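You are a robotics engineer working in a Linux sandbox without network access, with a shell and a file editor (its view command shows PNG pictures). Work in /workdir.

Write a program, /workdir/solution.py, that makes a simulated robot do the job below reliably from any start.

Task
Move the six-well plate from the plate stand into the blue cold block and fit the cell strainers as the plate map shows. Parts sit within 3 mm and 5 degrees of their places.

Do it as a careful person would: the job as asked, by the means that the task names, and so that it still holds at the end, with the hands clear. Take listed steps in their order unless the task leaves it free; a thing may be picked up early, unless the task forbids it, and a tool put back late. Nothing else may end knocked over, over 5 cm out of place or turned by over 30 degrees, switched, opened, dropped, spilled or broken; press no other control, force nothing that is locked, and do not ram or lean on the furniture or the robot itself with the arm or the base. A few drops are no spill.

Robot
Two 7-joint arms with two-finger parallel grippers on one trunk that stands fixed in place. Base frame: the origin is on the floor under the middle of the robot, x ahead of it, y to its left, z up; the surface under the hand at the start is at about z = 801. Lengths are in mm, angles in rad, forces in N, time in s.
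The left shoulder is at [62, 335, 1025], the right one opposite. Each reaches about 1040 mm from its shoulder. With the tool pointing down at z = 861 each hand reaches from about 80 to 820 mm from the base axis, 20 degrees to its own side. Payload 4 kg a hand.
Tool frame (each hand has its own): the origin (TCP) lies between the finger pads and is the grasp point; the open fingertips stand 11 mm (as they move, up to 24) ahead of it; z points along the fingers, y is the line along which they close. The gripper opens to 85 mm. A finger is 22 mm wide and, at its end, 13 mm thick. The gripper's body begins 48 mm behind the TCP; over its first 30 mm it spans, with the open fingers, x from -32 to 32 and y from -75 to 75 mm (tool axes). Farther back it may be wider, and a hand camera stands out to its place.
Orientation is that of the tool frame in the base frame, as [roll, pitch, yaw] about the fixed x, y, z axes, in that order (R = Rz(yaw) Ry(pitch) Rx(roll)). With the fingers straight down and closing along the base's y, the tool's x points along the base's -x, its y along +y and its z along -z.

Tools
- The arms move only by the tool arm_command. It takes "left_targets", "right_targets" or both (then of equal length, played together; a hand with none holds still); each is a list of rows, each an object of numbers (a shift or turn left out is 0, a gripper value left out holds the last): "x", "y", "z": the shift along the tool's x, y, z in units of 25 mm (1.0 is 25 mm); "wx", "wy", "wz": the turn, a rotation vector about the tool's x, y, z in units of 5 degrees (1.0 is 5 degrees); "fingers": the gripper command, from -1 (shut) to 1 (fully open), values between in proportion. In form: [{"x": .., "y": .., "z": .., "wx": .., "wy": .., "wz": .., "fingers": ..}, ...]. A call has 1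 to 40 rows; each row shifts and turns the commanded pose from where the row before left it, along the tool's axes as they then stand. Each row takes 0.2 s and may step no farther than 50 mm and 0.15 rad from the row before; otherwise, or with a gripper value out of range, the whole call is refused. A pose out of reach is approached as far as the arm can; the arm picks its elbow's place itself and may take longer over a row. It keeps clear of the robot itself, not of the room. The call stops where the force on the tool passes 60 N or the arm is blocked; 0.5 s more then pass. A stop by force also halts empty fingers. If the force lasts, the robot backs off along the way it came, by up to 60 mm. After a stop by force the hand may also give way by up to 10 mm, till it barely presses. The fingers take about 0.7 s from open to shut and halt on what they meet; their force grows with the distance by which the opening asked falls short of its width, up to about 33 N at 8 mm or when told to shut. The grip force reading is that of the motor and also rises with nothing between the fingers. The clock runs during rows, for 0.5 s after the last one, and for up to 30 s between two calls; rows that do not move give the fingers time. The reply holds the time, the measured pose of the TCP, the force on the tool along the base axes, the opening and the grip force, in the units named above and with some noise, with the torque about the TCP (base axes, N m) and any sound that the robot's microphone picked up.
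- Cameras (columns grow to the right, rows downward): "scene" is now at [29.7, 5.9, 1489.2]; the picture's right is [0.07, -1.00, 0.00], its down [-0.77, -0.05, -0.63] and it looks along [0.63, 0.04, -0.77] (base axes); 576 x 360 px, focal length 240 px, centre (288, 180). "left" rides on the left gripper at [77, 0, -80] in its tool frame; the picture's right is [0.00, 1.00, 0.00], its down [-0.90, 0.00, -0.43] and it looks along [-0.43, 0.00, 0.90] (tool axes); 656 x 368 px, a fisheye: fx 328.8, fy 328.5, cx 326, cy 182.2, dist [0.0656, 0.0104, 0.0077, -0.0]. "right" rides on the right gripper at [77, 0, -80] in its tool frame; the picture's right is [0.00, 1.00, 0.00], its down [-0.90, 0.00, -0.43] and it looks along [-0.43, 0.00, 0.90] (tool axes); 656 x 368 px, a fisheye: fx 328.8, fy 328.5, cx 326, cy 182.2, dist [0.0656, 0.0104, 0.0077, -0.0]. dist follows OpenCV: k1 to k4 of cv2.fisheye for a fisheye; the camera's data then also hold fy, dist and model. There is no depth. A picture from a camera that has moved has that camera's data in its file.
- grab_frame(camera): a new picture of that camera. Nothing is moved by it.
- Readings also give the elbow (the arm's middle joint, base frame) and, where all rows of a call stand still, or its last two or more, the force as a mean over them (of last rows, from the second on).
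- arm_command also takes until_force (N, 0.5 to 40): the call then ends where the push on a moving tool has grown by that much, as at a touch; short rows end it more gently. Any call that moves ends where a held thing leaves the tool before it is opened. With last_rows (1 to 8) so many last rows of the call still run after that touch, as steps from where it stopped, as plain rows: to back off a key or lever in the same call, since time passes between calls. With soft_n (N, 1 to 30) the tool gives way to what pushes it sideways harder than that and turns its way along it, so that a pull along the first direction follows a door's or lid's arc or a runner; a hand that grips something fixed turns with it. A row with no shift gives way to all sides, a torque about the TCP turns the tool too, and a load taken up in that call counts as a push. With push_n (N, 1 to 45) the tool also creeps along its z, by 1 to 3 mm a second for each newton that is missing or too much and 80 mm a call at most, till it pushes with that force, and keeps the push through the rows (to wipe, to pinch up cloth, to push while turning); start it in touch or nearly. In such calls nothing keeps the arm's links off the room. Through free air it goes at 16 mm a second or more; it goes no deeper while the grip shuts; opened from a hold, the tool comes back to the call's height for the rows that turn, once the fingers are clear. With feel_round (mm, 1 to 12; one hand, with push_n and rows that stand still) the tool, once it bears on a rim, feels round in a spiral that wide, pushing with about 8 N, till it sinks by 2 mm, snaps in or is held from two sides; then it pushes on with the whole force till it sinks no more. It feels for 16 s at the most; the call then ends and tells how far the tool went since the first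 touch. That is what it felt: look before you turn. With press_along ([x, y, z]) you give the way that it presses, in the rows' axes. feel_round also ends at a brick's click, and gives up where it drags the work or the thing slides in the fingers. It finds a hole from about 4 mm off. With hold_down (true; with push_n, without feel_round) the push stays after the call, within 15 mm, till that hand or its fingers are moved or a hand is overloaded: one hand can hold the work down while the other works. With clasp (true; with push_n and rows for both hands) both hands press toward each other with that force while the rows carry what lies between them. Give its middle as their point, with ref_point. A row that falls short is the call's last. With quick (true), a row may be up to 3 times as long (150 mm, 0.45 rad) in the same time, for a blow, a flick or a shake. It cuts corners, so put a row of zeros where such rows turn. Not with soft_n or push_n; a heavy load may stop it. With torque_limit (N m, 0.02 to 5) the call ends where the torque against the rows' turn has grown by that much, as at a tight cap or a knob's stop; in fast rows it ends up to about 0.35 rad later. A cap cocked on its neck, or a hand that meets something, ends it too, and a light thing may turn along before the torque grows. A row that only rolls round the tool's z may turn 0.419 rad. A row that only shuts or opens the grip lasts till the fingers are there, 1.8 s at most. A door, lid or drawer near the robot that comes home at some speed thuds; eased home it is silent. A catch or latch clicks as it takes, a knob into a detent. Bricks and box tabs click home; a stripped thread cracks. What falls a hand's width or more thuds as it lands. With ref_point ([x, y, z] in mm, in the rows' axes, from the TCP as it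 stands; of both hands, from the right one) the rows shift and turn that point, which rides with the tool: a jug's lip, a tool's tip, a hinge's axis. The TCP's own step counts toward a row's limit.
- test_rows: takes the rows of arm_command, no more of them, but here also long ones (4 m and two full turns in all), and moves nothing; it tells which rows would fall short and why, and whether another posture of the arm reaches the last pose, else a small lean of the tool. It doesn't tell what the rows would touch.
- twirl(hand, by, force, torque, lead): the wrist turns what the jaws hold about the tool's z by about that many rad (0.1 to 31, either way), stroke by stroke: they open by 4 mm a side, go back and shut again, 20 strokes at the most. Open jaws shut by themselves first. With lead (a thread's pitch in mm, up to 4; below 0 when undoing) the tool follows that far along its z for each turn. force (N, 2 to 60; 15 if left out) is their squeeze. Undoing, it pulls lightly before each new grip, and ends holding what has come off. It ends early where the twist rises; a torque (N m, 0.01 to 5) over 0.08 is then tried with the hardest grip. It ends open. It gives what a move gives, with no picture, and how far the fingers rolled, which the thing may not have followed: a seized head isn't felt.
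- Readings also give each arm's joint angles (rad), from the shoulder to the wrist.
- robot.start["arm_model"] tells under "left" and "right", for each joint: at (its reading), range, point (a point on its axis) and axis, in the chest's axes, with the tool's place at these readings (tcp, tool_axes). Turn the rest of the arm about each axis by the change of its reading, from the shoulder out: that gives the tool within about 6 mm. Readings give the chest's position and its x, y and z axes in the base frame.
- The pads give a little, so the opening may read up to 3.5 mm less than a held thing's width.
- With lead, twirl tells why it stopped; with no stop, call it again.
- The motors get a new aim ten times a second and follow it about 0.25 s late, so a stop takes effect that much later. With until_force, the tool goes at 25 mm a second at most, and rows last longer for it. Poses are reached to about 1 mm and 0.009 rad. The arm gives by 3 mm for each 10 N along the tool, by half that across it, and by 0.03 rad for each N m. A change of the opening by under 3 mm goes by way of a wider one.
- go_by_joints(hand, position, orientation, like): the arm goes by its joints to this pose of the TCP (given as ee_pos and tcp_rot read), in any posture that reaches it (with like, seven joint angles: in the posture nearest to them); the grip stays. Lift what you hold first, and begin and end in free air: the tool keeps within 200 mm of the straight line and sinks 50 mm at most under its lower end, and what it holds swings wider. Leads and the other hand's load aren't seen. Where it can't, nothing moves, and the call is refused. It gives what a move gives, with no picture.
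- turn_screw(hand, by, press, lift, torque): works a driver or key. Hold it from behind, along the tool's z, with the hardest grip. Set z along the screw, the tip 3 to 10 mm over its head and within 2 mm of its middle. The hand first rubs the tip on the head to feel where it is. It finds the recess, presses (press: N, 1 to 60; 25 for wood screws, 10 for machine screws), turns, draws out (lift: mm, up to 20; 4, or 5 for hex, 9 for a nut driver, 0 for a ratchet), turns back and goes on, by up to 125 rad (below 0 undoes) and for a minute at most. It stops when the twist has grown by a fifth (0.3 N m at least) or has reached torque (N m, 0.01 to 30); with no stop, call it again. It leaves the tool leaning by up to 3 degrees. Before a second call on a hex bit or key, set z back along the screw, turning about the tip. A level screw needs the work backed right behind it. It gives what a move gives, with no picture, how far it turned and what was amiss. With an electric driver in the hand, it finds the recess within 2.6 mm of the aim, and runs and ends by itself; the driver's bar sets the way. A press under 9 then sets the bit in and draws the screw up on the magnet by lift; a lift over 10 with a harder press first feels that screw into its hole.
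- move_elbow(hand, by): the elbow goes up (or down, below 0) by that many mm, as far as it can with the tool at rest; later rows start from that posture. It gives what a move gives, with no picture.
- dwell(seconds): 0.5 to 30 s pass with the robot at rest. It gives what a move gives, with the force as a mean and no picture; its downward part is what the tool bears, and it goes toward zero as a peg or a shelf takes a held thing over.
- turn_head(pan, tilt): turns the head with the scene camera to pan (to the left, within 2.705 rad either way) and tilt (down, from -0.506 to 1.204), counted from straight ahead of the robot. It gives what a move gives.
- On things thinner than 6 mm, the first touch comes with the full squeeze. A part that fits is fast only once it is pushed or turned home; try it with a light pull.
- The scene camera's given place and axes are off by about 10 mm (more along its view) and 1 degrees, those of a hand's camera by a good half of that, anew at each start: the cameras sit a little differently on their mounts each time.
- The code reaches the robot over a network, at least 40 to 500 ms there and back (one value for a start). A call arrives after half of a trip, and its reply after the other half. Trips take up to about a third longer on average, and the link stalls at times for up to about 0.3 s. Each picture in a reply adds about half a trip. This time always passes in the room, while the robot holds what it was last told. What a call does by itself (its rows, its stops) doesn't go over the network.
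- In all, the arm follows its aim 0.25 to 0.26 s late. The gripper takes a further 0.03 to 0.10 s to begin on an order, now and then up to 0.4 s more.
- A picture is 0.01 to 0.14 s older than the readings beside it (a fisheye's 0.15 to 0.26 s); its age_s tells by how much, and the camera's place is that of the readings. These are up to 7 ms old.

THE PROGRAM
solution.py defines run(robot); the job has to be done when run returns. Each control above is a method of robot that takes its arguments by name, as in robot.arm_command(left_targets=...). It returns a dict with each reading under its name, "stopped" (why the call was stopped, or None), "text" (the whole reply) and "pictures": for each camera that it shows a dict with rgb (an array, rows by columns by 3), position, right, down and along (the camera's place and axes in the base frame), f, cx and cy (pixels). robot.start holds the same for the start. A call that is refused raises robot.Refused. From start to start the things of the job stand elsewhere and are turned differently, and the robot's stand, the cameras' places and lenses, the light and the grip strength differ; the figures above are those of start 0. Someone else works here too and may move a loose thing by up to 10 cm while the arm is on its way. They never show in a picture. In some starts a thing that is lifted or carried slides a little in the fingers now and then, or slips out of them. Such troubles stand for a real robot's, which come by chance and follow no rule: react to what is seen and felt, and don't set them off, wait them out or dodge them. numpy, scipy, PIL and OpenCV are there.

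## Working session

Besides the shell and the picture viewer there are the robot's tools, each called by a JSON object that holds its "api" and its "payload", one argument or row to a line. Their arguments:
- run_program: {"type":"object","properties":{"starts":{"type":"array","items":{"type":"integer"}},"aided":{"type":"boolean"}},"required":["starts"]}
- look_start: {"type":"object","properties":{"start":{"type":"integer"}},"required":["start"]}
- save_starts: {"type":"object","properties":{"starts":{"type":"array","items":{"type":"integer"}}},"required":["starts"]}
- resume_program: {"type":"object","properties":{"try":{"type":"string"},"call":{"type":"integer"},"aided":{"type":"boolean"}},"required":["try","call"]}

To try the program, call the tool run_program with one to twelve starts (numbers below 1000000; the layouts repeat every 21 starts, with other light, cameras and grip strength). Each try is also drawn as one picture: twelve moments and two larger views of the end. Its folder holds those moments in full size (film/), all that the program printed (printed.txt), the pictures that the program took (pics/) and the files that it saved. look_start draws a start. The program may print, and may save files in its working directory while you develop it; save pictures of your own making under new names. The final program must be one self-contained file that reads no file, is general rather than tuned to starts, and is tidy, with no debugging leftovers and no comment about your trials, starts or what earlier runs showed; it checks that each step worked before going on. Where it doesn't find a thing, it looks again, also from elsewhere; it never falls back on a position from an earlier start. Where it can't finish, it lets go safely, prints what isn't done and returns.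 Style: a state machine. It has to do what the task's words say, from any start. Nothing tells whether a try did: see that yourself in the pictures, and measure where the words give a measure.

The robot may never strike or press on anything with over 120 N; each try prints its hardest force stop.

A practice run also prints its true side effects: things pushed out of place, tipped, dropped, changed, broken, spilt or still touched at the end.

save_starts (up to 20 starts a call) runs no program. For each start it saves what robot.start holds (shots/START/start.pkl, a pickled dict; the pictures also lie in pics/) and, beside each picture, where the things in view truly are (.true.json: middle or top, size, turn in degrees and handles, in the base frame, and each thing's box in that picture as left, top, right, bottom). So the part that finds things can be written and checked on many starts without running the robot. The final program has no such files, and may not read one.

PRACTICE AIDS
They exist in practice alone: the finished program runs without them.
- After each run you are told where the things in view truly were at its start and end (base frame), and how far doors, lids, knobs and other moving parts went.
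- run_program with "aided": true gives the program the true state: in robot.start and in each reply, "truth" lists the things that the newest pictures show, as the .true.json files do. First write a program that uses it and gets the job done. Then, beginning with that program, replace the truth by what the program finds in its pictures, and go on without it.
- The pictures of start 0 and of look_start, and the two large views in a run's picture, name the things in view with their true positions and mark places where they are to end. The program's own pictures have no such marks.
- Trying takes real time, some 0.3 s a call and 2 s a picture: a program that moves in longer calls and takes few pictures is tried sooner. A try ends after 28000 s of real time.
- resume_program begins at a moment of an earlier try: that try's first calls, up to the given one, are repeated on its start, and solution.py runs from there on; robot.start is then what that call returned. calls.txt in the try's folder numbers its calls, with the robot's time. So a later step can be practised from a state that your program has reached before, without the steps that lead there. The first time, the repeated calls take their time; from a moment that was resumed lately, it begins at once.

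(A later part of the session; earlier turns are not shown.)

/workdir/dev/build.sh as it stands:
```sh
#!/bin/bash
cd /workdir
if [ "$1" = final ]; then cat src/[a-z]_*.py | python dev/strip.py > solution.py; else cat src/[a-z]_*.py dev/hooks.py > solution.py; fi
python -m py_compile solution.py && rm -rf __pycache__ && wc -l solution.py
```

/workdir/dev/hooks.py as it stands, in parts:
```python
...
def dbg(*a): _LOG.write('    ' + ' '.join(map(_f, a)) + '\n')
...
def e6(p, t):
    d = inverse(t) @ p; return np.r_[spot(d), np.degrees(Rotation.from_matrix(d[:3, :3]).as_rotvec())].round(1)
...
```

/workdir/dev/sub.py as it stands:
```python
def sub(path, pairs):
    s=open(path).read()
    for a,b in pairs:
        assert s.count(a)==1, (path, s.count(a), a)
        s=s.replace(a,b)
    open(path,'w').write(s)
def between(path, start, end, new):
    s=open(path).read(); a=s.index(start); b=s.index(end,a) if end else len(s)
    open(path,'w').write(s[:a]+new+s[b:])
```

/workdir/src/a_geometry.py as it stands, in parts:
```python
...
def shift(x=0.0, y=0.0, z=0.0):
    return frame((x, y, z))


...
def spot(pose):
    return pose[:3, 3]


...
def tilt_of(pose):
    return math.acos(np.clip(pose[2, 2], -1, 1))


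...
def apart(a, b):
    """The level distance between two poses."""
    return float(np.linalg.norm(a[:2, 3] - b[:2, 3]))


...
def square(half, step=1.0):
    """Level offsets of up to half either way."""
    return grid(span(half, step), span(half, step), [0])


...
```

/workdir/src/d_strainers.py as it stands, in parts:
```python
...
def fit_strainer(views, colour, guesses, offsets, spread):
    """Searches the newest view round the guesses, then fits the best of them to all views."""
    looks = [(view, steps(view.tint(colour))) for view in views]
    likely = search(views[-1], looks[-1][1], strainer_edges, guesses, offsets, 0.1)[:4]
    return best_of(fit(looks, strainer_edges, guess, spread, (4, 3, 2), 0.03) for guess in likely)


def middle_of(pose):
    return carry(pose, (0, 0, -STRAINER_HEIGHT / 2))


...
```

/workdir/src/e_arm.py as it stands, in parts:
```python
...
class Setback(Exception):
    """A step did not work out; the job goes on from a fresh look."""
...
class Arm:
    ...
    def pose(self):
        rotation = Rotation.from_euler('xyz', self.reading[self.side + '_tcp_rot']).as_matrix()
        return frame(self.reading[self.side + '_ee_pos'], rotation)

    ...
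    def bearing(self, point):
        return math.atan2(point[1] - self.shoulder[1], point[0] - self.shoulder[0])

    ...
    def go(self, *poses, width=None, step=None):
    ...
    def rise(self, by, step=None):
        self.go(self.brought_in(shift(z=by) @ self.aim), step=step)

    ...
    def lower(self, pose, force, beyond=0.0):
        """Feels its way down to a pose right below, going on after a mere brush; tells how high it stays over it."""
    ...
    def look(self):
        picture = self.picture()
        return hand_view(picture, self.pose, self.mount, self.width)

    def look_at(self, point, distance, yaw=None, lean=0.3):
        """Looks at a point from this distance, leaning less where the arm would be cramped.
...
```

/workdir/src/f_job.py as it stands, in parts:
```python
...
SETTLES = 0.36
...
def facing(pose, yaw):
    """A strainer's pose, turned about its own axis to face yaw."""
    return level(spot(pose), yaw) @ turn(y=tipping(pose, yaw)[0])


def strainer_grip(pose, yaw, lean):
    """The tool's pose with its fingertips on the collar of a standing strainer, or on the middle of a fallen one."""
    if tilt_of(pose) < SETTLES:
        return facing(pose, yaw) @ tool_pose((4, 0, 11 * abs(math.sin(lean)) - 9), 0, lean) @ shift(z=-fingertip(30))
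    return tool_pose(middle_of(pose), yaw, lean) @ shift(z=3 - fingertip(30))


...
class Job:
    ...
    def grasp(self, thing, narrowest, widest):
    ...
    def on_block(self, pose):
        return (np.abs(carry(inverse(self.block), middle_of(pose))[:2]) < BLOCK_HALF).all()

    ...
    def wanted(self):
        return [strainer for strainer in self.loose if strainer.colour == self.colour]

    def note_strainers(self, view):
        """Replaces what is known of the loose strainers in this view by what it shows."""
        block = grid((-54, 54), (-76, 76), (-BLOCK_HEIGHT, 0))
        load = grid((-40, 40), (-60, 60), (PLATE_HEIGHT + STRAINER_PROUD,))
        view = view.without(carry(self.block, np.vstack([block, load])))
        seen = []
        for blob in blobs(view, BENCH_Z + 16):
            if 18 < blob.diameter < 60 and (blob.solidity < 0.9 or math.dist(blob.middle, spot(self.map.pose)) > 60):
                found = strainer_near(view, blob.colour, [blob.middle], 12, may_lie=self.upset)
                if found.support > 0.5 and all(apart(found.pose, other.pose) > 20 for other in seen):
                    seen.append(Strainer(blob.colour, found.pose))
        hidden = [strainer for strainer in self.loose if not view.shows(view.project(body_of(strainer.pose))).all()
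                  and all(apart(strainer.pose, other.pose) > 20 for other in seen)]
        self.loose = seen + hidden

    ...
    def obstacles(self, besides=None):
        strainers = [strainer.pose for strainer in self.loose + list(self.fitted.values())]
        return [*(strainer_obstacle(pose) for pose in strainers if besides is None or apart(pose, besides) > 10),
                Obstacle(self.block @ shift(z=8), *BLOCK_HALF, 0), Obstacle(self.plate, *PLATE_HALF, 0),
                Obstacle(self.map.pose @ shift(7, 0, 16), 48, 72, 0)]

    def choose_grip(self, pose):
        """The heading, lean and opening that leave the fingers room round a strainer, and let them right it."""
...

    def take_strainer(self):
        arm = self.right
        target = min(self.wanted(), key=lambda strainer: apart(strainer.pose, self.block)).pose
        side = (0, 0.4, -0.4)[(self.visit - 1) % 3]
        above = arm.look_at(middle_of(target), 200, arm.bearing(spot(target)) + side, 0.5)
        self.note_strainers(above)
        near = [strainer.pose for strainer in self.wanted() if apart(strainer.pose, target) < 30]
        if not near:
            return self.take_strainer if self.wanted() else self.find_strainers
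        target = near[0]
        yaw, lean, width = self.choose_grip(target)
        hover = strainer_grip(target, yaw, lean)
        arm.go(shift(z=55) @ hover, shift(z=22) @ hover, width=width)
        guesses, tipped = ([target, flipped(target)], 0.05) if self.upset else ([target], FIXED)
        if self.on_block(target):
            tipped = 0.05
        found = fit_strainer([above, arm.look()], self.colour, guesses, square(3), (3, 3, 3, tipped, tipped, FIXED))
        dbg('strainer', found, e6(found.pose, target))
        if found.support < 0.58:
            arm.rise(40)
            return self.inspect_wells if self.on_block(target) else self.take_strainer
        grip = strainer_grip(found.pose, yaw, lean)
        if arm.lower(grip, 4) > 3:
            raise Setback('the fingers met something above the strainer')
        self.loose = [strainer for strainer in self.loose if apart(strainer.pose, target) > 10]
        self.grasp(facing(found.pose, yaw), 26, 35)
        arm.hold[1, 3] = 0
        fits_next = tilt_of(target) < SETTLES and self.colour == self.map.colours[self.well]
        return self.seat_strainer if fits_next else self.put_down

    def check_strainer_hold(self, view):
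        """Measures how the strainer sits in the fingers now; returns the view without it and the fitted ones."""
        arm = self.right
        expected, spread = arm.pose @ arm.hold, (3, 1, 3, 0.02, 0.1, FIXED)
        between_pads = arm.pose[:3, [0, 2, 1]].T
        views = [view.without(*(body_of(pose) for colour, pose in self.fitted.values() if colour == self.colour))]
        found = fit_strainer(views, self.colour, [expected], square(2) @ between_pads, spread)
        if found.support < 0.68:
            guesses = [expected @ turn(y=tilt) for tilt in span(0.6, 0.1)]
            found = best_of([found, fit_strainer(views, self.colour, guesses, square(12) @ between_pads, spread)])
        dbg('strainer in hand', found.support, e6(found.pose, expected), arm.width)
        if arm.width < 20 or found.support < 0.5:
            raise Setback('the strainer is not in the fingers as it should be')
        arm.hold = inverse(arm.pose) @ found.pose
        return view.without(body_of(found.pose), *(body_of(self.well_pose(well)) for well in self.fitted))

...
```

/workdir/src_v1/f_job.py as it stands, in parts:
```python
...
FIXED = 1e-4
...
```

```bash
cd /workdir && cat src/c_things.py src/d_strainers.py; cat dev/dig.py dev/sub.py
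```

```text
# ------------------------------------------------------------------------------------------- the block and plate


WELLS = [(row, column) for row in (1, -1) for column in (1, 0, -1)]
PATTERN_HALF = 96.0


def well_offset(well):
    """Rows count from near (-1) to far (1), columns from right (-1) to left (1)."""
    return np.array([well[0] * WELL_PITCH / 2, well[1] * WELL_PITCH, 0.0])


def well_name(well):
    return ('A' if well[0] > 0 else 'B') + str(2 - well[1])


def block_edges(eye):
    """The block's silhouette between its corner guides: the lower edge of a side that faces the eye, else the upper."""
    edges = rectangle(*BLOCK_HALF, -2.0, 0.95, 40)
    along = np.abs((edges[:, 0] * edges[:, 1]).sum(1)) - edges[:, 1] @ (*BLOCK_HALF, 0)
    edges = edges[(along > -7) | (along < -36)]
    edges[((eye - edges[:, 0]) * edges[:, 2]).sum(1) < 0, 0, 2] = -9.0
    return edges


PLATE_TOP = np.vstack([arc(18.0, 0, circle(24), middle=well_offset(well)[:2]) for well in WELLS]
                      + [rectangle(40.1, 61.2, -0.3)])
PLATE_LINES = np.vstack([PLATE_TOP, rectangle(42.1, 63.5, -8.3), rectangle(42.2, 63.3, -19.7)]
                        + [arc(17.35, -17, circle(12), middle=well_offset(well)[:2]) for well in WELLS])


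def match_plan(plan, points, paint, yaws):
    """The level pose at which a pattern, painted as a function of x and y, fits a view from above best."""
    offsets = span(PATTERN_HALF, math.dist(points[0, 0], points[0, 1]))
    cells = np.stack(np.broadcast_arrays(offsets[:, None], offsets[None, :], 0.0), -1)
    found = []
    for yaw in yaws:
        local = carry(turn(z=-yaw), cells)
        pattern = paint(local[..., 0], local[..., 1]).astype(np.float32)
        scores = cv2.matchTemplate(plan, pattern / (pattern ** 2).sum(), cv2.TM_CCORR)
        _, score, _, (column, row) = cv2.minMaxLoc(scores)
        found.append(Fit(level(points[row + len(offsets) // 2, column + len(offsets) // 2], yaw), score))
    return best_of(found)


def line_directions(image, faint):
    """For the bright lines of an image, the cosine and sine of twice their direction; zero elsewhere."""
    (xx, xy), (_, yy) = (np.gradient(slope) for slope in np.gradient(blur(image, 0.9)))
    field = np.dstack([yy - xx, -2 * xy]) * (xx + yy < 0)[..., None]
    return blur(field / np.sqrt((field ** 2).sum(2, keepdims=True) + faint ** 2), 0.7)


def paint_block(x, y):
    outside = np.maximum(np.abs(x) - BLOCK_HALF[0], np.abs(y) - BLOCK_HALF[1])
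    return np.select([outside < -12, outside < 0, outside < 8], [0.25, 1.0, -2.0], 0.0)


def paint_plate(x, y):
    rims = np.min([np.abs(np.hypot(x - a, y - b) - 18) for a, b, _ in map(well_offset, WELLS)], axis=0)
    gap = np.minimum(rims, np.abs(np.maximum(np.abs(x) - 40.1, np.abs(y) - 61.2)))
    return line_directions(np.exp(-gap ** 2 / 3), 0.05)


def block_in(view, middle, half):
    """The block's rough pose within half of middle, or None."""
    blue, middle = np.clip(view.tint('blue') / 0.3, 0, 1), np.array([*middle[:2], BENCH_Z + BLOCK_HEIGHT])
    sighting = match_plan(*view.plan(blue, middle, half + PATTERN_HALF, 2.5), paint_block, span(math.pi / 2, 0.1))
    dbg('sight block', sighting)
    return sighting.pose if sighting.support > 0.085 else None


def fit_block(view, guess):
    return fit([(view, steps(view.tint('blue')))], block_edges, guess,
               (8, 8, 0.3, FIXED, FIXED, 0.1), (12, 6, 3, 2), 0.03)


def fit_plate(views, guess, spread, reaches=(4, 3, 2, 1.5)):
    return fit([(view, ridges(thin_lines(view))) for view in views], lambda eye: PLATE_LINES, guess, spread,
               reaches, 0.02)


def plate_in(view, middle, half, heights, yaw):
    """The plate, level or tipped, near one of these heights over middle and within a right angle of yaw; or None."""
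    plans = [view.plan(view.grey, middle + z * UP, half + PATTERN_HALF, 1.25) for z in heights]
    sighting = best_of(match_plan(line_directions(plan, 0.008), points, paint_plate, yaw + span(math.pi / 2, 0.075))
                       for plan, points in plans)
    plate = fit_plate([view], sighting.pose, (3, 3, 5, 0.01, 0.01, 0.05))
    if plate.support < 0.65:
        tipped = [sighting.pose @ shift(z=z) @ turn(x, y, about)
                  for x, y, about, z in grid(span(0.32, 0.08), span(0.32, 0.08), span(0.04, 0.04), span(10, 10))]
        guesses = search(view, ridges(thin_lines(view)), lambda eye: PLATE_TOP, tipped, square(5), 0.06)[:4]
        plate = best_of([plate] + [fit_plate([view], guess, (3, 3, 6, 0.06, 0.06, 0.05)) for guess in guesses])
    dbg('sight plate', sighting, plate)
    return plate.pose if plate.support > 0.5 else None


# ----------------------------------------------------------------------------------------- the strainers and map


Strainer = namedtuple('Strainer', 'colour pose')
PlateMap = namedtuple('PlateMap', 'pose colours')

# The circles at which a strainer's coloured frame ends: radius, level, and to which side the frame lies in both.
STRAINER_CIRCLES = [(15.5, -0.4, -1, -1), (12.9, 0.0, 1, -1), (15.4, -13.5, -1, 1), (14.0, -13.3, 1, 1),
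                    (15.45, -25.7, -1, 1), (12.0, -27.4, 1, 1)]
STRAINER_BODY = np.vstack([arc(STRAINER_RADIUS + 1, z, circle(12))[:, 0] for z in (1, -STRAINER_HEIGHT)])


def meets_frame(eye, points):
    """Whether the rays from the eye through these points end on a strainer's coloured frame."""
    ways = (points - eye) / np.linalg.norm(points - eye, axis=1, keepdims=True)
    along = points[:, None] + ways[:, None] * span(42, 0.6)[:, None]
    radius, z = np.hypot(along[..., 0], along[..., 1]), along[..., 2]
    rings = [(13, 15.5, -3, 0), (14, 15.5, -13.4, 0), (12, 15.5, -25.8, -24.5), (12, 13.5, -29, -25)]
    coloured = np.any([(radius > r0) & (radius < r1) & (z > z0) & (z < z1) for r0, r1, z0, z1 in rings], axis=0)
    floor = (radius < 12) & (z > -29) & (z < -27.5)
    return coloured[np.arange(len(points)), (coloured | floor).argmax(1)]


def strainer_edges(eye):
    """The edges between a strainer's colour and anything else, as seen from the eye."""
    edges = np.vstack([arc(radius, z, circle(36), out) + [[0, 0, 0], [0, 0, 0], [0, 0, up]]
                       for radius, z, out, up in STRAINER_CIRCLES])
    points, rises = edges[:, 0], edges[:, 2]
    edges = edges[meets_frame(eye, points + 0.4 * rises) & ~meets_frame(eye, points - 0.6 * rises)]
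    distance = math.hypot(eye[0], eye[1])
    if distance > 2 * STRAINER_RADIUS:
        flanks = math.atan2(eye[1], eye[0]) + math.acos(STRAINER_RADIUS / distance) * np.array([1, -1])
        edges = np.vstack([edges] + [line(point - 2 * UP, point - 12 * UP, inward, 4)
                                     for point, _, inward in arc(STRAINER_RADIUS, 0, flanks, -1)])
    return edges


def fit_strainer(views, colour, guesses, offsets, spread):
    """Searches the newest view round the guesses, then fits the best of them to all views."""
    looks = [(view, steps(view.tint(colour))) for view in views]
    likely = search(views[-1], looks[-1][1], strainer_edges, guesses, offsets, 0.1)[:4]
    return best_of(fit(looks, strainer_edges, guess, spread, (4, 3, 2), 0.03) for guess in likely)


def middle_of(pose):
    return carry(pose, (0, 0, -STRAINER_HEIGHT / 2))


def flipped(pose):
    return pose @ shift(z=-STRAINER_HEIGHT) @ turn(y=math.pi)


def body_of(pose):
    return carry(pose, STRAINER_BODY)


def strainer_near(view, colour, middles, reach, may_lie):
    """The strainer whose middle is within reach of one of these: standing, unless a fallen one fits far better."""
    def best(attitudes, spread):
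        guesses = [frame(middle) @ attitude @ shift(z=STRAINER_HEIGHT / 2)
                   for middle in middles for attitude in attitudes]
        return fit_strainer([view], colour, guesses, square(reach), (3, 3, 2, spread, spread, FIXED))

    standing = best([turn()], FIXED)
    if standing.support > 0.75 or not may_lie:
        dbg('near', colour, standing)
        return standing
    tipped = [turn(z=yaw) @ turn(y=tilt) for yaw in circle(16) for tilt in (0.35, 0.7, 1.05, math.pi / 2)]
    fallen = best_of([best([turn(y=math.pi)], FIXED), best(tipped, 0.15)])
    dbg('near', colour, standing, fallen)
    return fallen if fallen.support > standing.support + 0.12 else standing


def strainer_in_well(view, place):
    """The strainer that stands about at this place, or None. An empty well shows the blue block through its floor."""
    if np.median(sample(view.tint('blue'), view.project(carry(place, square(4, 2) - 27.5 * UP)))) > 0.25:
        return None
    rim = view.project(carry(place, arc(14.2, 0, circle(24))[:, 0]))
    tints = {colour: np.median(sample(view.tint(colour), rim)) for colour in HUES}
    colour = max(tints, key=tints.get)
    found = fit_strainer([view], colour, [place], square(3), (2, 2, 1.5, 0.06, 0.06, FIXED))
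    dbg('well', colour, tints[colour], found.support, e6(found.pose, place))
    return Strainer(colour, found.pose) if tints[colour] > 0.3 and found.support > 0.45 else None


Blob = namedtuple('Blob', 'colour middle diameter solidity')


def blobs(view, z):
    """The patches of the strainers' colours, measured as if they lay on the level z."""
    for colour in HUES:
        mask = (blur(view.tint(colour), 0.7) > 0.28) * view.clear
        _, labels, stats, _ = cv2.connectedComponentsWithStats(mask)
        for label in np.flatnonzero(stats[1:, cv2.CC_STAT_AREA] > 25) + 1:
            hull = cv2.convexHull(cv2.findNonZero((labels == label).astype(np.uint8)))
            moments = cv2.moments(view.on_plane(hull, z)[..., :2].astype(np.float32))
            if moments['m00'] > 1:
                middle = np.array([moments['m10'] / moments['m00'], moments['m01'] / moments['m00'], z])
                filled = cv2.contourArea(hull) + cv2.arcLength(hull, True) / 2
                yield Blob(colour, middle, 2 * math.sqrt(moments['m00'] / math.pi),
                           stats[label, cv2.CC_STAT_AREA] / filled)


def map_in(view, yaw):
    """The map's pose and its colour for each well, the map being read from the side on which yaw starts."""
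    discs = [blob for blob in blobs(view, BENCH_Z + 16) if 15 < blob.diameter < 36 and blob.solidity > 0.85]
    ideal = np.array([(*well, 1) for well in WELLS], float)
    for first in discs:
        six = sorted(discs, key=lambda disc: math.dist(disc.middle, first.middle))[:6]
        if len(six) < 6:
            break
        middles = np.array([disc.middle for disc in six])
        long_way = np.linalg.svd(middles - middles.mean(0))[2][0]
        pose = level(middles.mean(0), yaw + wrap(math.atan2(-long_way[0], long_way[1]) - yaw, math.pi))
        local = carry(inverse(pose), middles)
        rows = np.argsort(-local[:, 0]).reshape(2, 3)
        order = np.concatenate([row[np.argsort(-local[row, 1])] for row in rows])
        lattice = np.linalg.lstsq(ideal, local[order], rcond=None)[0]
        if np.abs(ideal @ lattice - local[order]).max() < 3.5 and 20 < lattice[1, 1] < 42 and 8 < lattice[0, 0] < 22:
            return PlateMap(pose, {well: six[index].colour for well, index in zip(WELLS, order)})
    return None

import sys,re,glob,numpy as np
def vec(s): return np.array([float(x) for x in re.findall(r'-?\d+\.?\d*',s)])
AB={'get ready':'','find block':'B','read map':'M','study map':'M','find plate':'Fp','take plate':'Tp','carry plate':'Cp','seat plate':'Sp','check plate':'Kp','inspect wells':'I','find strainers':'F','take strainer':'T','fit strainer':'S','seat strainer':'S','finish':'.'}
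for d in sorted(sum((glob.glob(f'/workdir/runs/{a}') for a in sys.argv[1:]),[])):
    L=open(d+'/log.txt').read().split('\n'); seq=[]; odd=[]; n=0; mins={}; wells=[]
    def low(k,v): mins[k]=min(mins.get(k,9),v)
    for l in L:
        m=re.match(r'\[(\d+)\] (.*)',l)
        if m:
            n=m[1]
            if m[2] in AB: seq.append(AB[m[2]])
            elif not m[2].startswith(('A1 blue, A2 yellow, A3 purple, B1 purple, B2 yellow, B3 blue','The plate sits')): seq.append(f'<{n}:{m[2][:110]}>')
            if m[2]=='inspect wells': wells=[]
            continue
        l=l.strip()
        if l.startswith('pic'): n=l.split()[1]
        if l.startswith('!!'): odd.append(l[:170])
        if l.startswith('untwisted'): seq.append('u')
        m=re.match(r'(strainer in hand|plate in hand|plate|seated plate) (\d\.\d\d) \[(.*?)\]',l)
        if m:
            v=vec(m[3]); low(m[1],float(m[2]))
            if float(m[2])<0.6 or np.abs(v[:3]).max()>3 or np.abs(v[3:]).max()>2.5: odd.append(f'{n} '+l)
        m=re.match(r'lower \w+ \[(.*?)\] \[(.*?)\]',l)
        if m and np.abs(vec(m[2])).max()>2.5: odd.append(f'{n} '+l)
        m=re.match(r'(mount|strainer Fit.*s=)\s?(\d\.\d\d)',l)
        if m: low(m[1][:8],float(m[2]))
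        m=re.match(r'well \w+ (\S+) (\d\.\d\d) \[(.*?)\]',l)
        if m and float(m[1])>.3: wells.append(vec(m[3])); low('well',float(m[2])); low('rim',float(m[1]))
        elif m: mins['empty']=max(mins.get('empty',0),float(m[1]))
    w=np.array(wells) if wells else np.zeros((1,6))
    print(d.split('/')[-1],' '.join(seq).replace('I T S','*').replace('I u T S','*u').replace('B M Fp Tp Cp Sp Kp','P'),'|',' '.join(f'{k.replace("strainer","s").replace("plate","p").replace(" ","")}={v}' for k,v in mins.items()),'| wells',len(wells),np.hypot(w[:,0],w[:,1]).max().round(1),np.hypot(w[:,3],w[:,4]).max().round(1))
    for o in odd[:12]: print('     ',re.sub(' +',' ',o))
def sub(path, pairs):
    s=open(path).read()
    for a,b in pairs:
        assert s.count(a)==1, (path, s.count(a), a)
        s=s.replace(a,b)
    open(path,'w').write(s)
def between(path, start, end, new):
    s=open(path).read(); a=s.index(start); b=s.index(end,a) if end else len(s)
    open(path,'w').write(s[:a]+new+s[b:])
```

```bash
cd /workdir && python - <<'E'
import sys; sys.path.insert(0,'dev')
from sub import *
between('src/f_job.py','    def take_strainer(self):','    def check_strainer_hold', '''    def measure_strainer(self, views, pose):
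        """A close fit to a loose strainer, which may be tipped or the other way up if it could have fallen."""
        guesses = [pose, flipped(pose)] if self.upset else [pose]
        tilt = 0.05 if self.upset or self.on_block(pose) else FIXED
        return fit_strainer(views, self.colour, guesses, square(3), (3, 3, 3, tilt, tilt, FIXED))

    def take_strainer(self):
        arm = self.right
        target = min(self.wanted(), key=lambda strainer: apart(strainer.pose, self.block)).pose
        side = (0, 0.4, -0.4)[(self.visit - 1) % 3]
        above = arm.look_at(middle_of(target), 200, arm.bearing(spot(target)) + side, 0.5)
        self.note_strainers(above)
        near = [strainer.pose for strainer in self.wanted() if apart(strainer.pose, target) < 30]
        if not near:
            return self.take_strainer if self.wanted() else self.find_strainers
        target = near[0]
        for _ in range(2):
            yaw, lean, width = self.choose_grip(target)
            hover = strainer_grip(target, yaw, lean)
            arm.go(shift(z=55) @ hover, shift(z=22) @ hover, width=width)
            found = self.measure_strainer([above, arm.look()], target)
            dbg('strainer', found, e6(found.pose, target))
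            if found.support < 0.58:
                break
            if found.pose[:3, 2] @ target[:3, 2] > 0.9:
                return self.pick_up(found.pose, yaw, lean)
            target = found.pose
            arm.rise(40)
        arm.rise(40)
        return self.inspect_wells if self.on_block(target) else self.take_strainer

    def pick_up(self, pose, yaw, lean):
        arm = self.right
        if arm.lower(strainer_grip(pose, yaw, lean), 4) > 3:
            raise Setback('the fingers met something above the strainer')
        self.loose = [strainer for strainer in self.loose if not same_place(strainer.pose, pose)]
        self.grasp(facing(pose, yaw), 26, 35)
        arm.hold[1, 3] = 0
        fits_next = tilt_of(pose) < SETTLES and self.colour == self.map.colours[self.well]
        return self.seat_strainer if fits_next else self.put_down

''')
sub('src/f_job.py',[
("if besides is None or apart(pose, besides) > 10),","if besides is None or not same_place(pose, besides)),"),
("if found.support > 0.5 and all(apart(found.pose, other.pose) > 20 for other in seen):","if found.support > 0.5 and not any(same_place(found.pose, other.pose) for other in seen):"),
("and all(apart(strainer.pose, other.pose) > 20 for other in seen)]","and not any(same_place(strainer.pose, other.pose) for other in seen)]"),
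])
sub('src/d_strainers.py',[
("def flipped(pose):","""def same_place(a, b):
    return math.dist(middle_of(a), middle_of(b)) < 20


def flipped(pose):""")])
E
cat > dev/strip.py <<'E'
import sys,re
for line in sys.stdin:
    if not re.match(r'\s*dbg\(', line): sys.stdout.write(line)
E
dev/build.sh; awk 'length>120{print FILENAME": "FNR}' src/*.py
```

```text
1354 solution.py
```

{"api": "run_program", "payload": {
  "starts": [32,33,34,39,28,49],
  "aided": true
}}

```text
start 32: the program ran to its end; ended at 298 s after 197 calls; force stops 0; side effects: none; picture: runs/019_start32/film.png
truly, at the start (base frame, mm): six-well plate with thermometer strip middle [793.0, 260.0, 1059.0], turned -90.0 degrees; cell strainer middle [275.0, -101.0, 818.0], turned 2.0 degrees; cell strainer middle [419.0, 24.0, 814.0], turned 26.0 degrees; cell strainer middle [372.0, -72.0, 818.0], turned 100.0 degrees; cell strainer middle [434.0, 127.0, 814.0], turned 35.0 degrees; cell strainer middle [439.0, -71.0, 814.0], turned -161.0 degrees; cell strainer middle [424.0, -234.0, 814.0], turned -90.0 degrees; print head lever middle [700.0, -108.0, 994.0], turned to -0.0 degrees (shut 0.0, open 85.0); strainer tray middle [329.0, -110.0, 804.0], turned -90.0 degrees; ribbon take-up knob middle [773.0, -138.0, 1053.0], turned to 0.0 degrees (shut 0.0, open 360.0)
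truly, at the end (base frame, mm): six-well plate with thermometer strip middle [311.0, 59.0, 825.0], turned -90.0 degrees; cell strainer middle [331.0, 98.0, 833.0], turned 0.0 degrees; cell strainer middle [292.0, 20.0, 833.0], turned -18.0 degrees; cell strainer middle [331.0, 59.0, 833.0], turned 60.0 degrees; cell strainer middle [292.0, 60.0, 833.0], turned -83.0 degrees; cell strainer middle [292.0, 98.0, 833.0], turned 165.0 degrees; cell strainer middle [330.0, 19.0, 833.0], turned -151.0 degrees; cold block middle [310.0, 60.0, 811.0], turned -90.0 degrees; strainer tray middle [329.0, -110.0, 804.0], turned -90.0 degrees; plate map middle [426.0, 255.0, 816.0], turned -62.0 degrees; emergency stop button middle [525.0, 481.0, 897.0], slid to 0.0 (shut 0.0, open 6.0)
truly, parts that move: print head lever turns from 0 (shut) to 85 (open) degrees: -0 at the start, -0 to -0 on the way, -0 at the end; ribbon take-up knob turns from 0 (shut) to 360 (open) degrees: 0 at the start, 0 to 0 on the way, 0 at the end; labeller power switch turns from 0 (shut) to 60 (open) degrees: 60 at the start, 60 to 60 on the way, 60 at the end; reset button slides from 0 (shut) to 4 (open) mm: -0 at the start, -0 to -0 on the way, -0 at the end; feed button slides from 0 (shut) to 4 (open) mm: -0 at the start, -0 to -0 on the way, -0 at the end; apply button slides from 0 (shut) to 4 (open) mm: -0 at the start, -0 to -0 on the way, -0 at the end; printer cover turns from 0 (shut) to 165 (open) degrees: -0 at the start, -0 to -0 on the way, -0 at the end; ribbon supply knob turns from 0 (shut) to 360 (open) degrees: 0 at the start, 0 to 0 on the way, 0 at the end

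start 33: the program ran to its end; ended at 277 s after 192 calls; force stops 0; side effects: none; picture: runs/019_start33/film.png
truly, at the start (base frame, mm): six-well plate with thermometer strip middle [743.0, 210.0, 1059.0], turned -90.0 degrees; cell strainer middle [247.0, -259.0, 814.0], turned 34.0 degrees; cell strainer middle [369.0, -5.0, 814.0], turned -118.0 degrees; cell strainer middle [293.0, -147.0, 818.0], turned -27.0 degrees; cell strainer middle [222.0, -185.0, 818.0], turned -91.0 degrees; cell strainer middle [394.0, -85.0, 814.0], turned 89.0 degrees; cell strainer middle [322.0, -260.0, 814.0], turned 105.0 degrees; print head lever middle [650.0, -158.0, 994.0], turned to -0.0 degrees (shut 0.0, open 85.0); ribbon take-up knob middle [723.0, -188.0, 1053.0], turned to 0.0 degrees (shut 0.0, open 360.0); strainer tray middle [262.0, -148.0, 804.0], turned -90.0 degrees; printer cover middle [673.0, -337.0, 1012.0], turned to -0.0 degrees (shut 0.0, open 165.0); plate map middle [297.0, 188.0, 816.0], turned -116.0 degrees; cold block middle [260.0, 10.0, 811.0], turned -90.0 degrees; ribbon supply knob middle [725.0, -281.0, 1054.0], turned to 0.0 degrees (shut 0.0, open 360.0); plate stand nest middle [742.0, 210.0, 1018.0], slid to -0.0 (shut 0.0, open 25.0)
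truly, at the end (base frame, mm): six-well plate with thermometer strip middle [261.0, 10.0, 825.0], turned -90.0 degrees; cell strainer middle [280.0, 48.0, 833.0], turned 58.0 degrees; cell strainer middle [242.0, -29.0, 833.0], turned -165.0 degrees; cell strainer middle [242.0, 9.0, 833.0], turned -141.0 degrees; cell strainer middle [280.0, 10.0, 833.0], turned -134.0 degrees; cell strainer middle [242.0, 50.0, 833.0], turned 53.0 degrees; cell strainer middle [280.0, -29.0, 833.0], turned 44.0 degrees; cold block middle [260.0, 10.0, 811.0], turned -90.0 degrees; strainer tray middle [262.0, -148.0, 804.0], turned -90.0 degrees; plate map middle [297.0, 188.0, 816.0], turned -116.0 degrees; emergency stop button middle [475.0, 431.0, 897.0], slid to 0.0 (shut 0.0, open 6.0)
truly, parts that move: print head lever turns from 0 (shut) to 85 (open) degrees: -0 at the start, -0 to -0 on the way, -0 at the end; ribbon take-up knob turns from 0 (shut) to 360 (open) degrees: 0 at the start, 0 to 0 on the way, 0 at the end; printer cover turns from 0 (shut) to 165 (open) degrees: -0 at the start, -0 to -0 on the way, -0 at the end; ribbon supply knob turns from 0 (shut) to 360 (open) degrees: 0 at the start, 0 to 0 on the way, 0 at the end; plate stand nest slides from 0 (shut) to 25 (open) mm: -0 at the start, -0 to -0 on the way, -0 at the end; labeller power switch turns from 0 (shut) to 60 (open) degrees: 60 at the start, 60 to 60 on the way, 60 at the end; reset button slides from 0 (shut) to 4 (open) mm: -0 at the start, -0 to -0 on the way, -0 at the end; feed button slides from 0 (shut) to 4 (open) mm: -0 at the start, -0 to -0 on the way, -0 at the end

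start 34: the program ran to its end; ended at 302 s after 210 calls; force stops 0; side effects: none; picture: runs/019_start34/film.png
truly, at the start (base frame, mm): six-well plate with thermometer strip middle [793.0, 260.0, 1059.0], turned -90.0 degrees; cell strainer middle [359.0, -100.0, 818.0], turned 14.0 degrees; cell strainer middle [266.0, -87.0, 818.0], turned -171.0 degrees; cell strainer middle [233.0, -219.0, 814.0], turned -155.0 degrees; cell strainer middle [388.0, -210.0, 814.0], turned -166.0 degrees; cell strainer middle [290.0, -217.0, 814.0], turned 3.0 degrees; cell strainer middle [416.0, 60.0, 814.0], turned -95.0 degrees; print head lever middle [700.0, -108.0, 994.0], turned to -0.0 degrees (shut 0.0, open 85.0); cold block middle [310.0, 60.0, 811.0], turned -90.0 degrees; strainer tray middle [320.0, -100.0, 804.0], turned -93.0 degrees; plate map middle [304.0, 255.0, 816.0], turned -80.0 degrees
truly, at the end (base frame, mm): six-well plate with thermometer strip middle [310.0, 60.0, 825.0], turned -90.0 degrees; cell strainer middle [329.0, 99.0, 833.0], turned 33.0 degrees; cell strainer middle [291.0, 21.0, 833.0], turned 139.0 degrees; cell strainer middle [330.0, 61.0, 833.0], turned 171.0 degrees; cell strainer middle [291.0, 61.0, 833.0], turned 98.0 degrees; cell strainer middle [330.0, 22.0, 833.0], turned -69.0 degrees; cell strainer middle [291.0, 99.0, 833.0], turned -141.0 degrees; cold block middle [310.0, 60.0, 811.0], turned -90.0 degrees; strainer tray middle [320.0, -100.0, 804.0], turned -93.0 degrees; plate map middle [304.0, 255.0, 816.0], turned -80.0 degrees; emergency stop button middle [525.0, 481.0, 897.0], slid to 0.0 (shut 0.0, open 6.0)
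truly, parts that move: print head lever turns from 0 (shut) to 85 (open) degrees: -0 at the start, -0 to -0 on the way, -0 at the end; labeller power switch turns from 0 (shut) to 60 (open) degrees: 60 at the start, 60 to 60 on the way, 60 at the end; reset button slides from 0 (shut) to 4 (open) mm: -0 at the start, -0 to -0 on the way, -0 at the end; feed button slides from 0 (shut) to 4 (open) mm: -0 at the start, -0 to -0 on the way, -0 at the end; apply button slides from 0 (shut) to 4 (open) mm: -0 at the start, -0 to -0 on the way, -0 at the end; printer cover turns from 0 (shut) to 165 (open) degrees: -0 at the start, -0 to -0 on the way, -0 at the end; ribbon supply knob turns from 0 (shut) to 360 (open) degrees: 0 at the start, 0 to 0 on the way, 0 at the end; emergency stop button slides from 0 (shut) to 6 (open) mm: 0 at the start, 0 to 0 on the way, 0 at the end

start 39: the program ran to its end; ended at 265 s after 186 calls; force stops 0; side effects: none; picture: runs/019_start39/film.png
truly, at the start (base frame, mm): six-well plate with thermometer strip middle [730.0, 392.0, 1059.0], turned -45.0 degrees; cell strainer middle [731.0, -317.0, 814.0], turned 170.0 degrees; cell strainer middle [651.0, -339.0, 814.0], turned 149.0 degrees; cell strainer middle [639.0, -15.0, 814.0], turned 62.0 degrees; cell strainer middle [721.0, -137.0, 818.0], turned 82.0 degrees; cell strainer middle [615.0, -282.0, 814.0], turned 133.0 degrees; cell strainer middle [653.0, -84.0, 814.0], turned 70.0 degrees; emergency stop button middle [385.0, 358.0, 897.0], slid to 0.0 (shut 0.0, open 6.0)
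truly, at the end (base frame, mm): six-well plate with thermometer strip middle [530.0, -92.0, 825.0], turned -45.0 degrees; cell strainer middle [516.0, -51.0, 833.0], turned -102.0 degrees; cell strainer middle [544.0, -134.0, 833.0], turned -166.0 degrees; cell strainer middle [516.0, -105.0, 833.0], turned 34.0 degrees; cell strainer middle [544.0, -78.0, 833.0], turned 111.0 degrees; cell strainer middle [572.0, -105.0, 833.0], turned 128.0 degrees; cell strainer middle [489.0, -78.0, 833.0], turned 92.0 degrees; cold block middle [530.0, -92.0, 811.0], turned -45.0 degrees; plate map middle [550.0, 56.0, 816.0], turned -46.0 degrees; strainer tray middle [684.0, -195.0, 804.0], turned -45.0 degrees; emergency stop button middle [385.0, 358.0, 897.0], slid to 0.0 (shut 0.0, open 6.0); height clamp lever middle [698.0, 436.0, 978.0], turned to 0.0 degrees (shut 0.0, open 80.0)
truly, parts that move: emergency stop button slides from 0 (shut) to 6 (open) mm: 0 at the start, 0 to 0 on the way, 0 at the end; plate stand nest slides from 0 (shut) to 25 (open) mm: -0 at the start, -0 to -0 on the way, -0 at the end; plate stand column slides from 0 (shut) to 10 (open) mm: 0 at the start, 0 to 0 on the way, 0 at the end; front foot clamp lever turns from 0 (shut) to 80 (open) degrees: 0 at the start, 0 to 0 on the way, 0 at the end; height clamp lever turns from 0 (shut) to 80 (open) degrees: 0 at the start, 0 to 0 on the way, 0 at the end; print head lever turns from 0 (shut) to 85 (open) degrees: -0 at the start, -0 to -0 on the way, -0 at the end; wing screw turns from 0 (shut) to 180 (open) degrees: 0 at the start, 0 to 0 on the way, 0 at the end; applicator swing arm turns from 0 (shut) to 104 (open) degrees: -0 at the start, -0 to -0 on the way, -0 at the end

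start 28: the program ran to its end; ended at 258 s after 185 calls; force stops 0; side effects: none; picture: runs/019_start28/film.png
truly, at the start (base frame, mm): six-well plate with thermometer strip middle [793.0, 260.0, 1059.0], turned -90.0 degrees; cell strainer middle [447.0, -97.0, 814.0], turned -54.0 degrees; cell strainer middle [265.0, -74.0, 818.0], turned 83.0 degrees; cell strainer middle [371.0, -141.0, 818.0], turned 26.0 degrees; cell strainer middle [290.0, -236.0, 814.0], turned -62.0 degrees; cell strainer middle [377.0, -284.0, 814.0], turned -62.0 degrees; cell strainer middle [428.0, -21.0, 814.0], turned -25.0 degrees; print head lever middle [700.0, -108.0, 994.0], turned to -0.0 degrees (shut 0.0, open 85.0); cold block middle [310.0, 60.0, 811.0], turned -90.0 degrees; strainer tray middle [329.0, -110.0, 804.0], turned -90.0 degrees; plate map middle [303.0, 282.0, 816.0], turned -91.0 degrees
truly, at the end (base frame, mm): six-well plate with thermometer strip middle [311.0, 60.0, 825.0], turned -90.0 degrees; cell strainer middle [330.0, 100.0, 833.0], turned -40.0 degrees; cell strainer middle [292.0, 21.0, 833.0], turned 30.0 degrees; cell strainer middle [292.0, 61.0, 833.0], turned -81.0 degrees; cell strainer middle [331.0, 60.0, 833.0], turned -85.0 degrees; cell strainer middle [331.0, 21.0, 833.0], turned -116.0 degrees; cell strainer middle [292.0, 100.0, 833.0], turned -65.0 degrees; cold block middle [310.0, 60.0, 811.0], turned -90.0 degrees; strainer tray middle [329.0, -110.0, 804.0], turned -90.0 degrees; plate map middle [303.0, 282.0, 816.0], turned -91.0 degrees; emergency stop button middle [525.0, 481.0, 897.0], slid to 0.0 (shut 0.0, open 6.0)
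truly, parts that move: print head lever turns from 0 (shut) to 85 (open) degrees: -0 at the start, -0 to -0 on the way, -0 at the end; labeller power switch turns from 0 (shut) to 60 (open) degrees: 60 at the start, 60 to 60 on the way, 60 at the end; reset button slides from 0 (shut) to 4 (open) mm: -0 at the start, -0 to -0 on the way, -0 at the end; feed button slides from 0 (shut) to 4 (open) mm: -0 at the start, -0 to -0 on the way, -0 at the end; apply button slides from 0 (shut) to 4 (open) mm: -0 at the start, -0 to -0 on the way, -0 at the end; printer cover turns from 0 (shut) to 165 (open) degrees: -0 at the start, -0 to -0 on the way, -0 at the end; ribbon supply knob turns from 0 (shut) to 360 (open) degrees: 0 at the start, 0 to 0 on the way, 0 at the end; emergency stop button slides from 0 (shut) to 6 (open) mm: 0 at the start, 0 to 0 on the way, 0 at the end

start 49: the program ran to its end; ended at 343 s after 187 calls; force stops 0; side effects: none; picture: runs/019_start49/film.png
truly, at the start (base frame, mm): six-well plate with thermometer strip middle [793.0, 260.0, 1059.0], turned -90.0 degrees; cell strainer middle [447.0, -97.0, 814.0], turned -54.0 degrees; cell strainer middle [265.0, -74.0, 818.0], turned 83.0 degrees; cell strainer middle [371.0, -141.0, 818.0], turned 26.0 degrees; cell strainer middle [290.0, -236.0, 814.0], turned -62.0 degrees; cell strainer middle [377.0, -284.0, 814.0], turned -62.0 degrees; cell strainer middle [428.0, -21.0, 814.0], turned -25.0 degrees; print head lever middle [700.0, -108.0, 994.0], turned to -0.0 degrees (shut 0.0, open 85.0); strainer tray middle [329.0, -110.0, 804.0], turned -90.0 degrees
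truly, at the end (base frame, mm): six-well plate with thermometer strip middle [311.0, 60.0, 825.0], turned -90.0 degrees; cell strainer middle [330.0, 99.0, 833.0], turned -40.0 degrees; cell strainer middle [291.0, 21.0, 833.0], turned 30.0 degrees; cell strainer middle [290.0, 60.0, 833.0], turned -92.0 degrees; cell strainer middle [331.0, 60.0, 833.0], turned -85.0 degrees; cell strainer middle [331.0, 21.0, 833.0], turned -116.0 degrees; cell strainer middle [291.0, 99.0, 833.0], turned -65.0 degrees; cold block middle [310.0, 60.0, 811.0], turned -90.0 degrees; strainer tray middle [329.0, -110.0, 804.0], turned -90.0 degrees; plate map middle [303.0, 282.0, 816.0], turned -91.0 degrees; emergency stop button middle [525.0, 481.0, 897.0], slid to 0.0 (shut 0.0, open 6.0)
truly, parts that move: print head lever turns from 0 (shut) to 85 (open) degrees: -0 at the start, -0 to -0 on the way, -0 at the end; labeller power switch turns from 0 (shut) to 60 (open) degrees: 60 at the start, 60 to 60 on the way, 60 at the end; reset button slides from 0 (shut) to 4 (open) mm: -0 at the start, -0 to -0 on the way, -0 at the end; feed button slides from 0 (shut) to 4 (open) mm: -0 at the start, -0 to -0 on the way, -0 at the end; apply button slides from 0 (shut) to 4 (open) mm: -0 at the start, -0 to -0 on the way, -0 at the end; printer cover turns from 0 (shut) to 165 (open) degrees: -0 at the start, -0 to -0 on the way, -0 at the end; ribbon supply knob turns from 0 (shut) to 360 (open) degrees: 0 at the start, 0 to 0 on the way, 0 at the end; emergency stop button slides from 0 (shut) to 6 (open) mm: 0 at the start, 0 to 0 on the way, 0 at the end
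```

```bash
cd /workdir && python dev/dig.py '019_*' | cut -c1-330; grep -h "sight" runs/019_*/log.txt | cut -c1-200; grep -h cpu runs/019_*/log.txt
```

```text
019_start28  P I F T S * * * * * I . | mount=0.94 pinhand=0.73 seatedp=0.78 s=0.84 sinhand=0.69 p=0.8 well=0.67 rim=0.45 | wells 6 0.9 0.7
019_start32  P I F T S * * * * * I . | mount=0.98 pinhand=0.73 seatedp=0.74 s=0.82 sinhand=0.69 p=0.78 well=0.65 rim=0.43 | wells 6 1.2 0.9
      125 lower right [ -0.85 -2.45 -17.4 ] [ 0.85 -0.35 12.6 ]
019_start33  P I F T S * * * * * I . | mount=0.91 pinhand=0.78 seatedp=0.76 s=0.87 sinhand=0.7 p=0.8 well=0.72 rim=0.44 | wells 6 1.4 1.2
      46 lower left [ 1.66 -1.27 -8.78] [ 0.44 -0.93 5.58]
019_start34  B M Fp Tp Cp Sp <40:the left arm was stopped: stopped in row 1 (left hand): the held thing left the tool; the commanded pose is no> <40:recover> Fp Tp Cp Sp Kp I F T S * * * * * I . | mount=0.94 pinhand=0.76 seatedp=0.79 s=0.84 sinhand=0.76 p=0.78 well=0.73 rim=0.45 | wells 6 1.2 0.9
      !! 40 arm_command stopped in row 1 (left hand): the held thing left the tool; the commanded pose is now the measured one ()
      180 lower right [ 0.52 -0.01 -16.93] [ 0.08 -1.09 12.73]
019_start39  P I F T S * * * * * I . | mount=0.88 pinhand=0.84 seatedp=0.78 s=0.84 sinhand=0.71 p=0.74 well=0.69 rim=0.47 | wells 6 1.2 0.8
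019_start49  P I F T S * * * * * I . | mount=0.95 pinhand=0.76 seatedp=0.75 s=0.78 sinhand=0.68 p=0.77 well=0.7 rim=0.45 | wells 6 0.9 0.8
      43 lower left [ 0.22 2.68 -10.24] [ 0.58 -0.68 4.14]
    sight block Fit([290.   42.5 815. ] yaw 0.0 tilt 0.0 s=0.25)
    sight block Fit([310.  60. 815.] yaw 0.0 tilt 0.0 s=0.30)
    sight plate Fit([ 795.7  260.6 1068.3] yaw 0.0 tilt 0.0 s=0.69) Fit([ 793.   260.4 1069.9] yaw 0.1 tilt 0.0 s=0.73)
    sight plate Fit([ 791.7  260.4 1069.9] yaw 0.0 tilt 0.0 s=0.71) Fit([ 793.5  260.4 1068.8] yaw 0.3 tilt 0.2 s=0.80)
    sight block Fit([310.3  60.  815. ] yaw 0.0 tilt 0.0 s=0.24)
    sight block Fit([310.1  59.7 815. ] yaw 0.0 tilt 0.0 s=0.23)
    sight block Fit([310.2  60.  815. ] yaw 0.0 tilt 0.0 s=0.23)
    sight block Fit([310.2  59.8 815. ] yaw 0.0 tilt 0.0 s=0.21)
    sight block Fit([310.1  60.  815. ] yaw 0.0 tilt 0.0 s=0.20)
    sight block Fit([309.9  59.9 815. ] yaw 0.0 tilt 0.0 s=0.19)
    sight block Fit([310.2  60.  815. ] yaw 0.0 tilt 0.0 s=0.17)
    sight block Fit([310.1  59.8 815. ] yaw 0.0 tilt 0.0 s=0.17)
    sight block Fit([309.9  59.9 815. ] yaw 0.0 tilt 0.0 s=0.16)
    sight block Fit([290.  55. 815.] yaw 0.0 tilt 0.0 s=0.26)
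    sight block Fit([310.  60. 815.] yaw 0.0 tilt 0.0 s=0.29)
    sight plate Fit([ 794.4  260.6 1068.3] yaw 0.0 tilt 0.0 s=0.78) Fit([ 792.7  261.1 1069.8] yaw 0.2 tilt 0.1 s=0.75)
    sight plate Fit([ 792.7  259.8 1069.8] yaw 0.0 tilt 0.0 s=0.79) Fit([ 793.7  260.1 1069. ] yaw 0.1 tilt 0.2 s=0.83)
    sight block Fit([310.3  59.8 815. ] yaw 0.0 tilt 0.0 s=0.25)
    sight block Fit([310.1  60.2 815. ] yaw 0.0 tilt 0.0 s=0.22)
    sight block Fit([310.1  60.2 815. ] yaw 0.0 tilt 0.0 s=0.22)
    sight block Fit([310.3  59.8 815. ] yaw 0.0 tilt 0.0 s=0.20)
    sight block Fit([310.3  60.  815. ] yaw 0.0 tilt 0.0 s=0.20)
    sight block Fit([310.2  60.1 815. ] yaw 0.0 tilt 0.0 s=0.19)
    sight block Fit([310.4  59.6 815. ] yaw 0.0 tilt 0.0 s=0.17)
    sight block Fit([310.3  59.9 815. ] yaw 0.0 tilt 0.0 s=0.17)
    sight block Fit([310.4  59.7 815. ] yaw 0.0 tilt 0.0 s=0.15)
    sight block Fit([270.  30. 815.] yaw 0.0 tilt 0.0 s=0.20)
    sight block Fit([260.  10. 815.] yaw 0.0 tilt 0.0 s=0.29)
    sight plate Fit([ 744.4  210.6 1068.3] yaw -0.0 tilt 0.0 s=0.85) Fit([ 744.3  210.5 1068.4] yaw -0.1 tilt 0.1 s=0.69)
    sight plate Fit([ 743.   210.5 1068.4] yaw -0.0 tilt 0.0 s=0.81) Fit([ 743.8  210.4 1068. ] yaw 0.1 tilt 0.0 s=0.72)
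    sight block Fit([259.9  10.  815. ] yaw 0.0 tilt 0.0 s=0.25)
    sight block Fit([260.   10.2 815. ] yaw 0.0 tilt 0.0 s=0.21)
    sight block Fit([259.8   9.8 815. ] yaw 0.0 tilt 0.0 s=0.22)
    sight block Fit([260.  10. 815.] yaw 0.0 tilt 0.0 s=0.19)
    sight block Fit([259.7  10.  815. ] yaw 0.0 tilt 0.0 s=0.20)
    sight block Fit([259.9  10.1 815. ] yaw 0.0 tilt 0.0 s=0.18)
    sight block Fit([259.8  10.4 815. ] yaw 0.0 tilt 0.0 s=0.17)
    sight block Fit([260.    9.6 815. ] yaw 0.0 tilt 0.0 s=0.16)
    sight block Fit([259.9  10.  815. ] yaw 0.0 tilt 0.0 s=0.15)
    sight block Fit([307.5  55.  815. ] yaw 0.0 tilt 0.0 s=0.22)
    sight block Fit([310.  60. 815.] yaw 0.0 tilt 0.0 s=0.30)
    sight plate Fit([ 794.4  259.4 1068.3] yaw 0.0 tilt 0.0 s=0.79) Fit([ 792.5  259.8 1069.9] yaw 0.1 tilt 0.0 s=0.78)
    sight plate Fit([ 792.5  259.8 1069.9] yaw 0.0 tilt 0.0 s=0.80) Fit([ 793.3  260.  1069. ] yaw 0.1 tilt 0.2 s=0.83)
    sight plate Fit([309.9  59.3 836.3] yaw 0.0 tilt 0.0 s=0.82) Fit([310.5  59.7 833.6] yaw 0.2 tilt 1.1 s=0.81)
    sight plate Fit([310.5  59.7 833.6] yaw 0.0 tilt 0.0 s=0.71) Fit([310.4  59.3 834.1] yaw 0.1 tilt 1.1 s=0.66)
    sight block Fit([310.2  59.9 815. ] yaw 0.0 tilt 0.0 s=0.25)
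    sight block Fit([309.8  59.8 815. ] yaw 0.0 tilt 0.0 s=0.23)
    sight block Fit([310.3  59.7 815. ] yaw 0.0 tilt 0.0 s=0.21)
    sight block Fit([309.5  59.5 815. ] yaw 0.0 tilt 0.0 s=0.21)
    sight block Fit([309.6  59.5 815. ] yaw 0.0 tilt 0.0 s=0.21)
    sight block Fit([309.6  59.5 815. ] yaw 0.0 tilt 0.0 s=0.20)
    sight block Fit([309.5  59.7 815. ] yaw 0.0 tilt 0.0 s=0.18)
    sight block Fit([309.6  59.6 815. ] yaw 0.0 tilt 0.0 s=0.18)
    sight block Fit([309.7  59.6 815. ] yaw 0.0 tilt 0.0 s=0.16)
    sight block Fit([522.5 -87.5 815. ] yaw 45.8 tilt 0.0 s=0.24)
    sight block Fit([530.  -92.5 815. ] yaw 45.8 tilt 0.0 s=0.26)
    sight plate Fit([ 731.9  391.9 1068.3] yaw 45.1 tilt 0.0 s=0.75) Fit([ 731.4  391.8 1068.4] yaw 45.1 tilt 0.3 s=0.81)
    sight plate Fit([ 731.4  391.8 1068.4] yaw 45.1 tilt 0.0 s=0.76) Fit([ 730.6  391.8 1069.1] yaw 45.1 tilt 0.2 s=0.85)
    sight block Fit([530.5 -91.9 815. ] yaw 45.8 tilt 0.0 s=0.23)
    sight block Fit([530.4 -92.  815. ] yaw 45.8 tilt 0.0 s=0.20)
    sight block Fit([530.5 -91.7 815. ] yaw 45.8 tilt 0.0 s=0.20)
    sight block Fit([530.8 -91.3 815. ] yaw 45.8 tilt 0.0 s=0.19)
    sight block Fit([530.6 -91.5 815. ] yaw 45.8 tilt 0.0 s=0.19)
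    sight block Fit([530.6 -91.4 815. ] yaw 45.8 tilt 0.0 s=0.17)
    sight block Fit([530.5 -91.5 815. ] yaw 45.8 tilt 0.0 s=0.16)
    sight block Fit([530.4 -91.8 815. ] yaw 45.8 tilt 0.0 s=0.16)
    sight block Fit([530.5 -91.7 815. ] yaw 45.8 tilt 0.0 s=0.14)
    sight block Fit([305.  55. 815.] yaw 0.0 tilt 0.0 s=0.23)
    sight block Fit([310.  60. 815.] yaw 0.0 tilt 0.0 s=0.29)
    sight plate Fit([ 794.4  260.6 1068.3] yaw 0.1 tilt 0.0 s=0.83) Fit([ 792.5  260.5 1069.7] yaw 0.2 tilt 0.1 s=0.71)
    sight plate Fit([ 792.5  260.5 1069.7] yaw 0.1 tilt 0.0 s=0.87) Fit([ 793.6  260.5 1068.8] yaw 0.2 tilt 0.4 s=0.77)
    sight block Fit([310.   60.1 815. ] yaw 0.0 tilt 0.0 s=0.22)
    sight block Fit([310.2  59.9 815. ] yaw 0.0 tilt 0.0 s=0.22)
    sight block Fit([310.1  60.2 815. ] yaw 0.0 tilt 0.0 s=0.22)
    sight block Fit([310.6  60.  815. ] yaw 0.0 tilt 0.0 s=0.20)
    sight block Fit([310.4  59.9 815. ] yaw 0.0 tilt 0.0 s=0.20)
    sight block Fit([310.4  60.1 815. ] yaw 0.0 tilt 0.0 s=0.19)
    sight block Fit([310.5  60.  815. ] yaw 0.0 tilt 0.0 s=0.17)
    sight block Fit([310.5  59.9 815. ] yaw 0.0 tilt 0.0 s=0.17)
    sight block Fit([310.6  60.1 815. ] yaw 0.0 tilt 0.0 s=0.15)
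    cpu 29.95
    cpu 30.64
    cpu 29.79
    cpu 36.69
    cpu 29.54
    cpu 30.98
```

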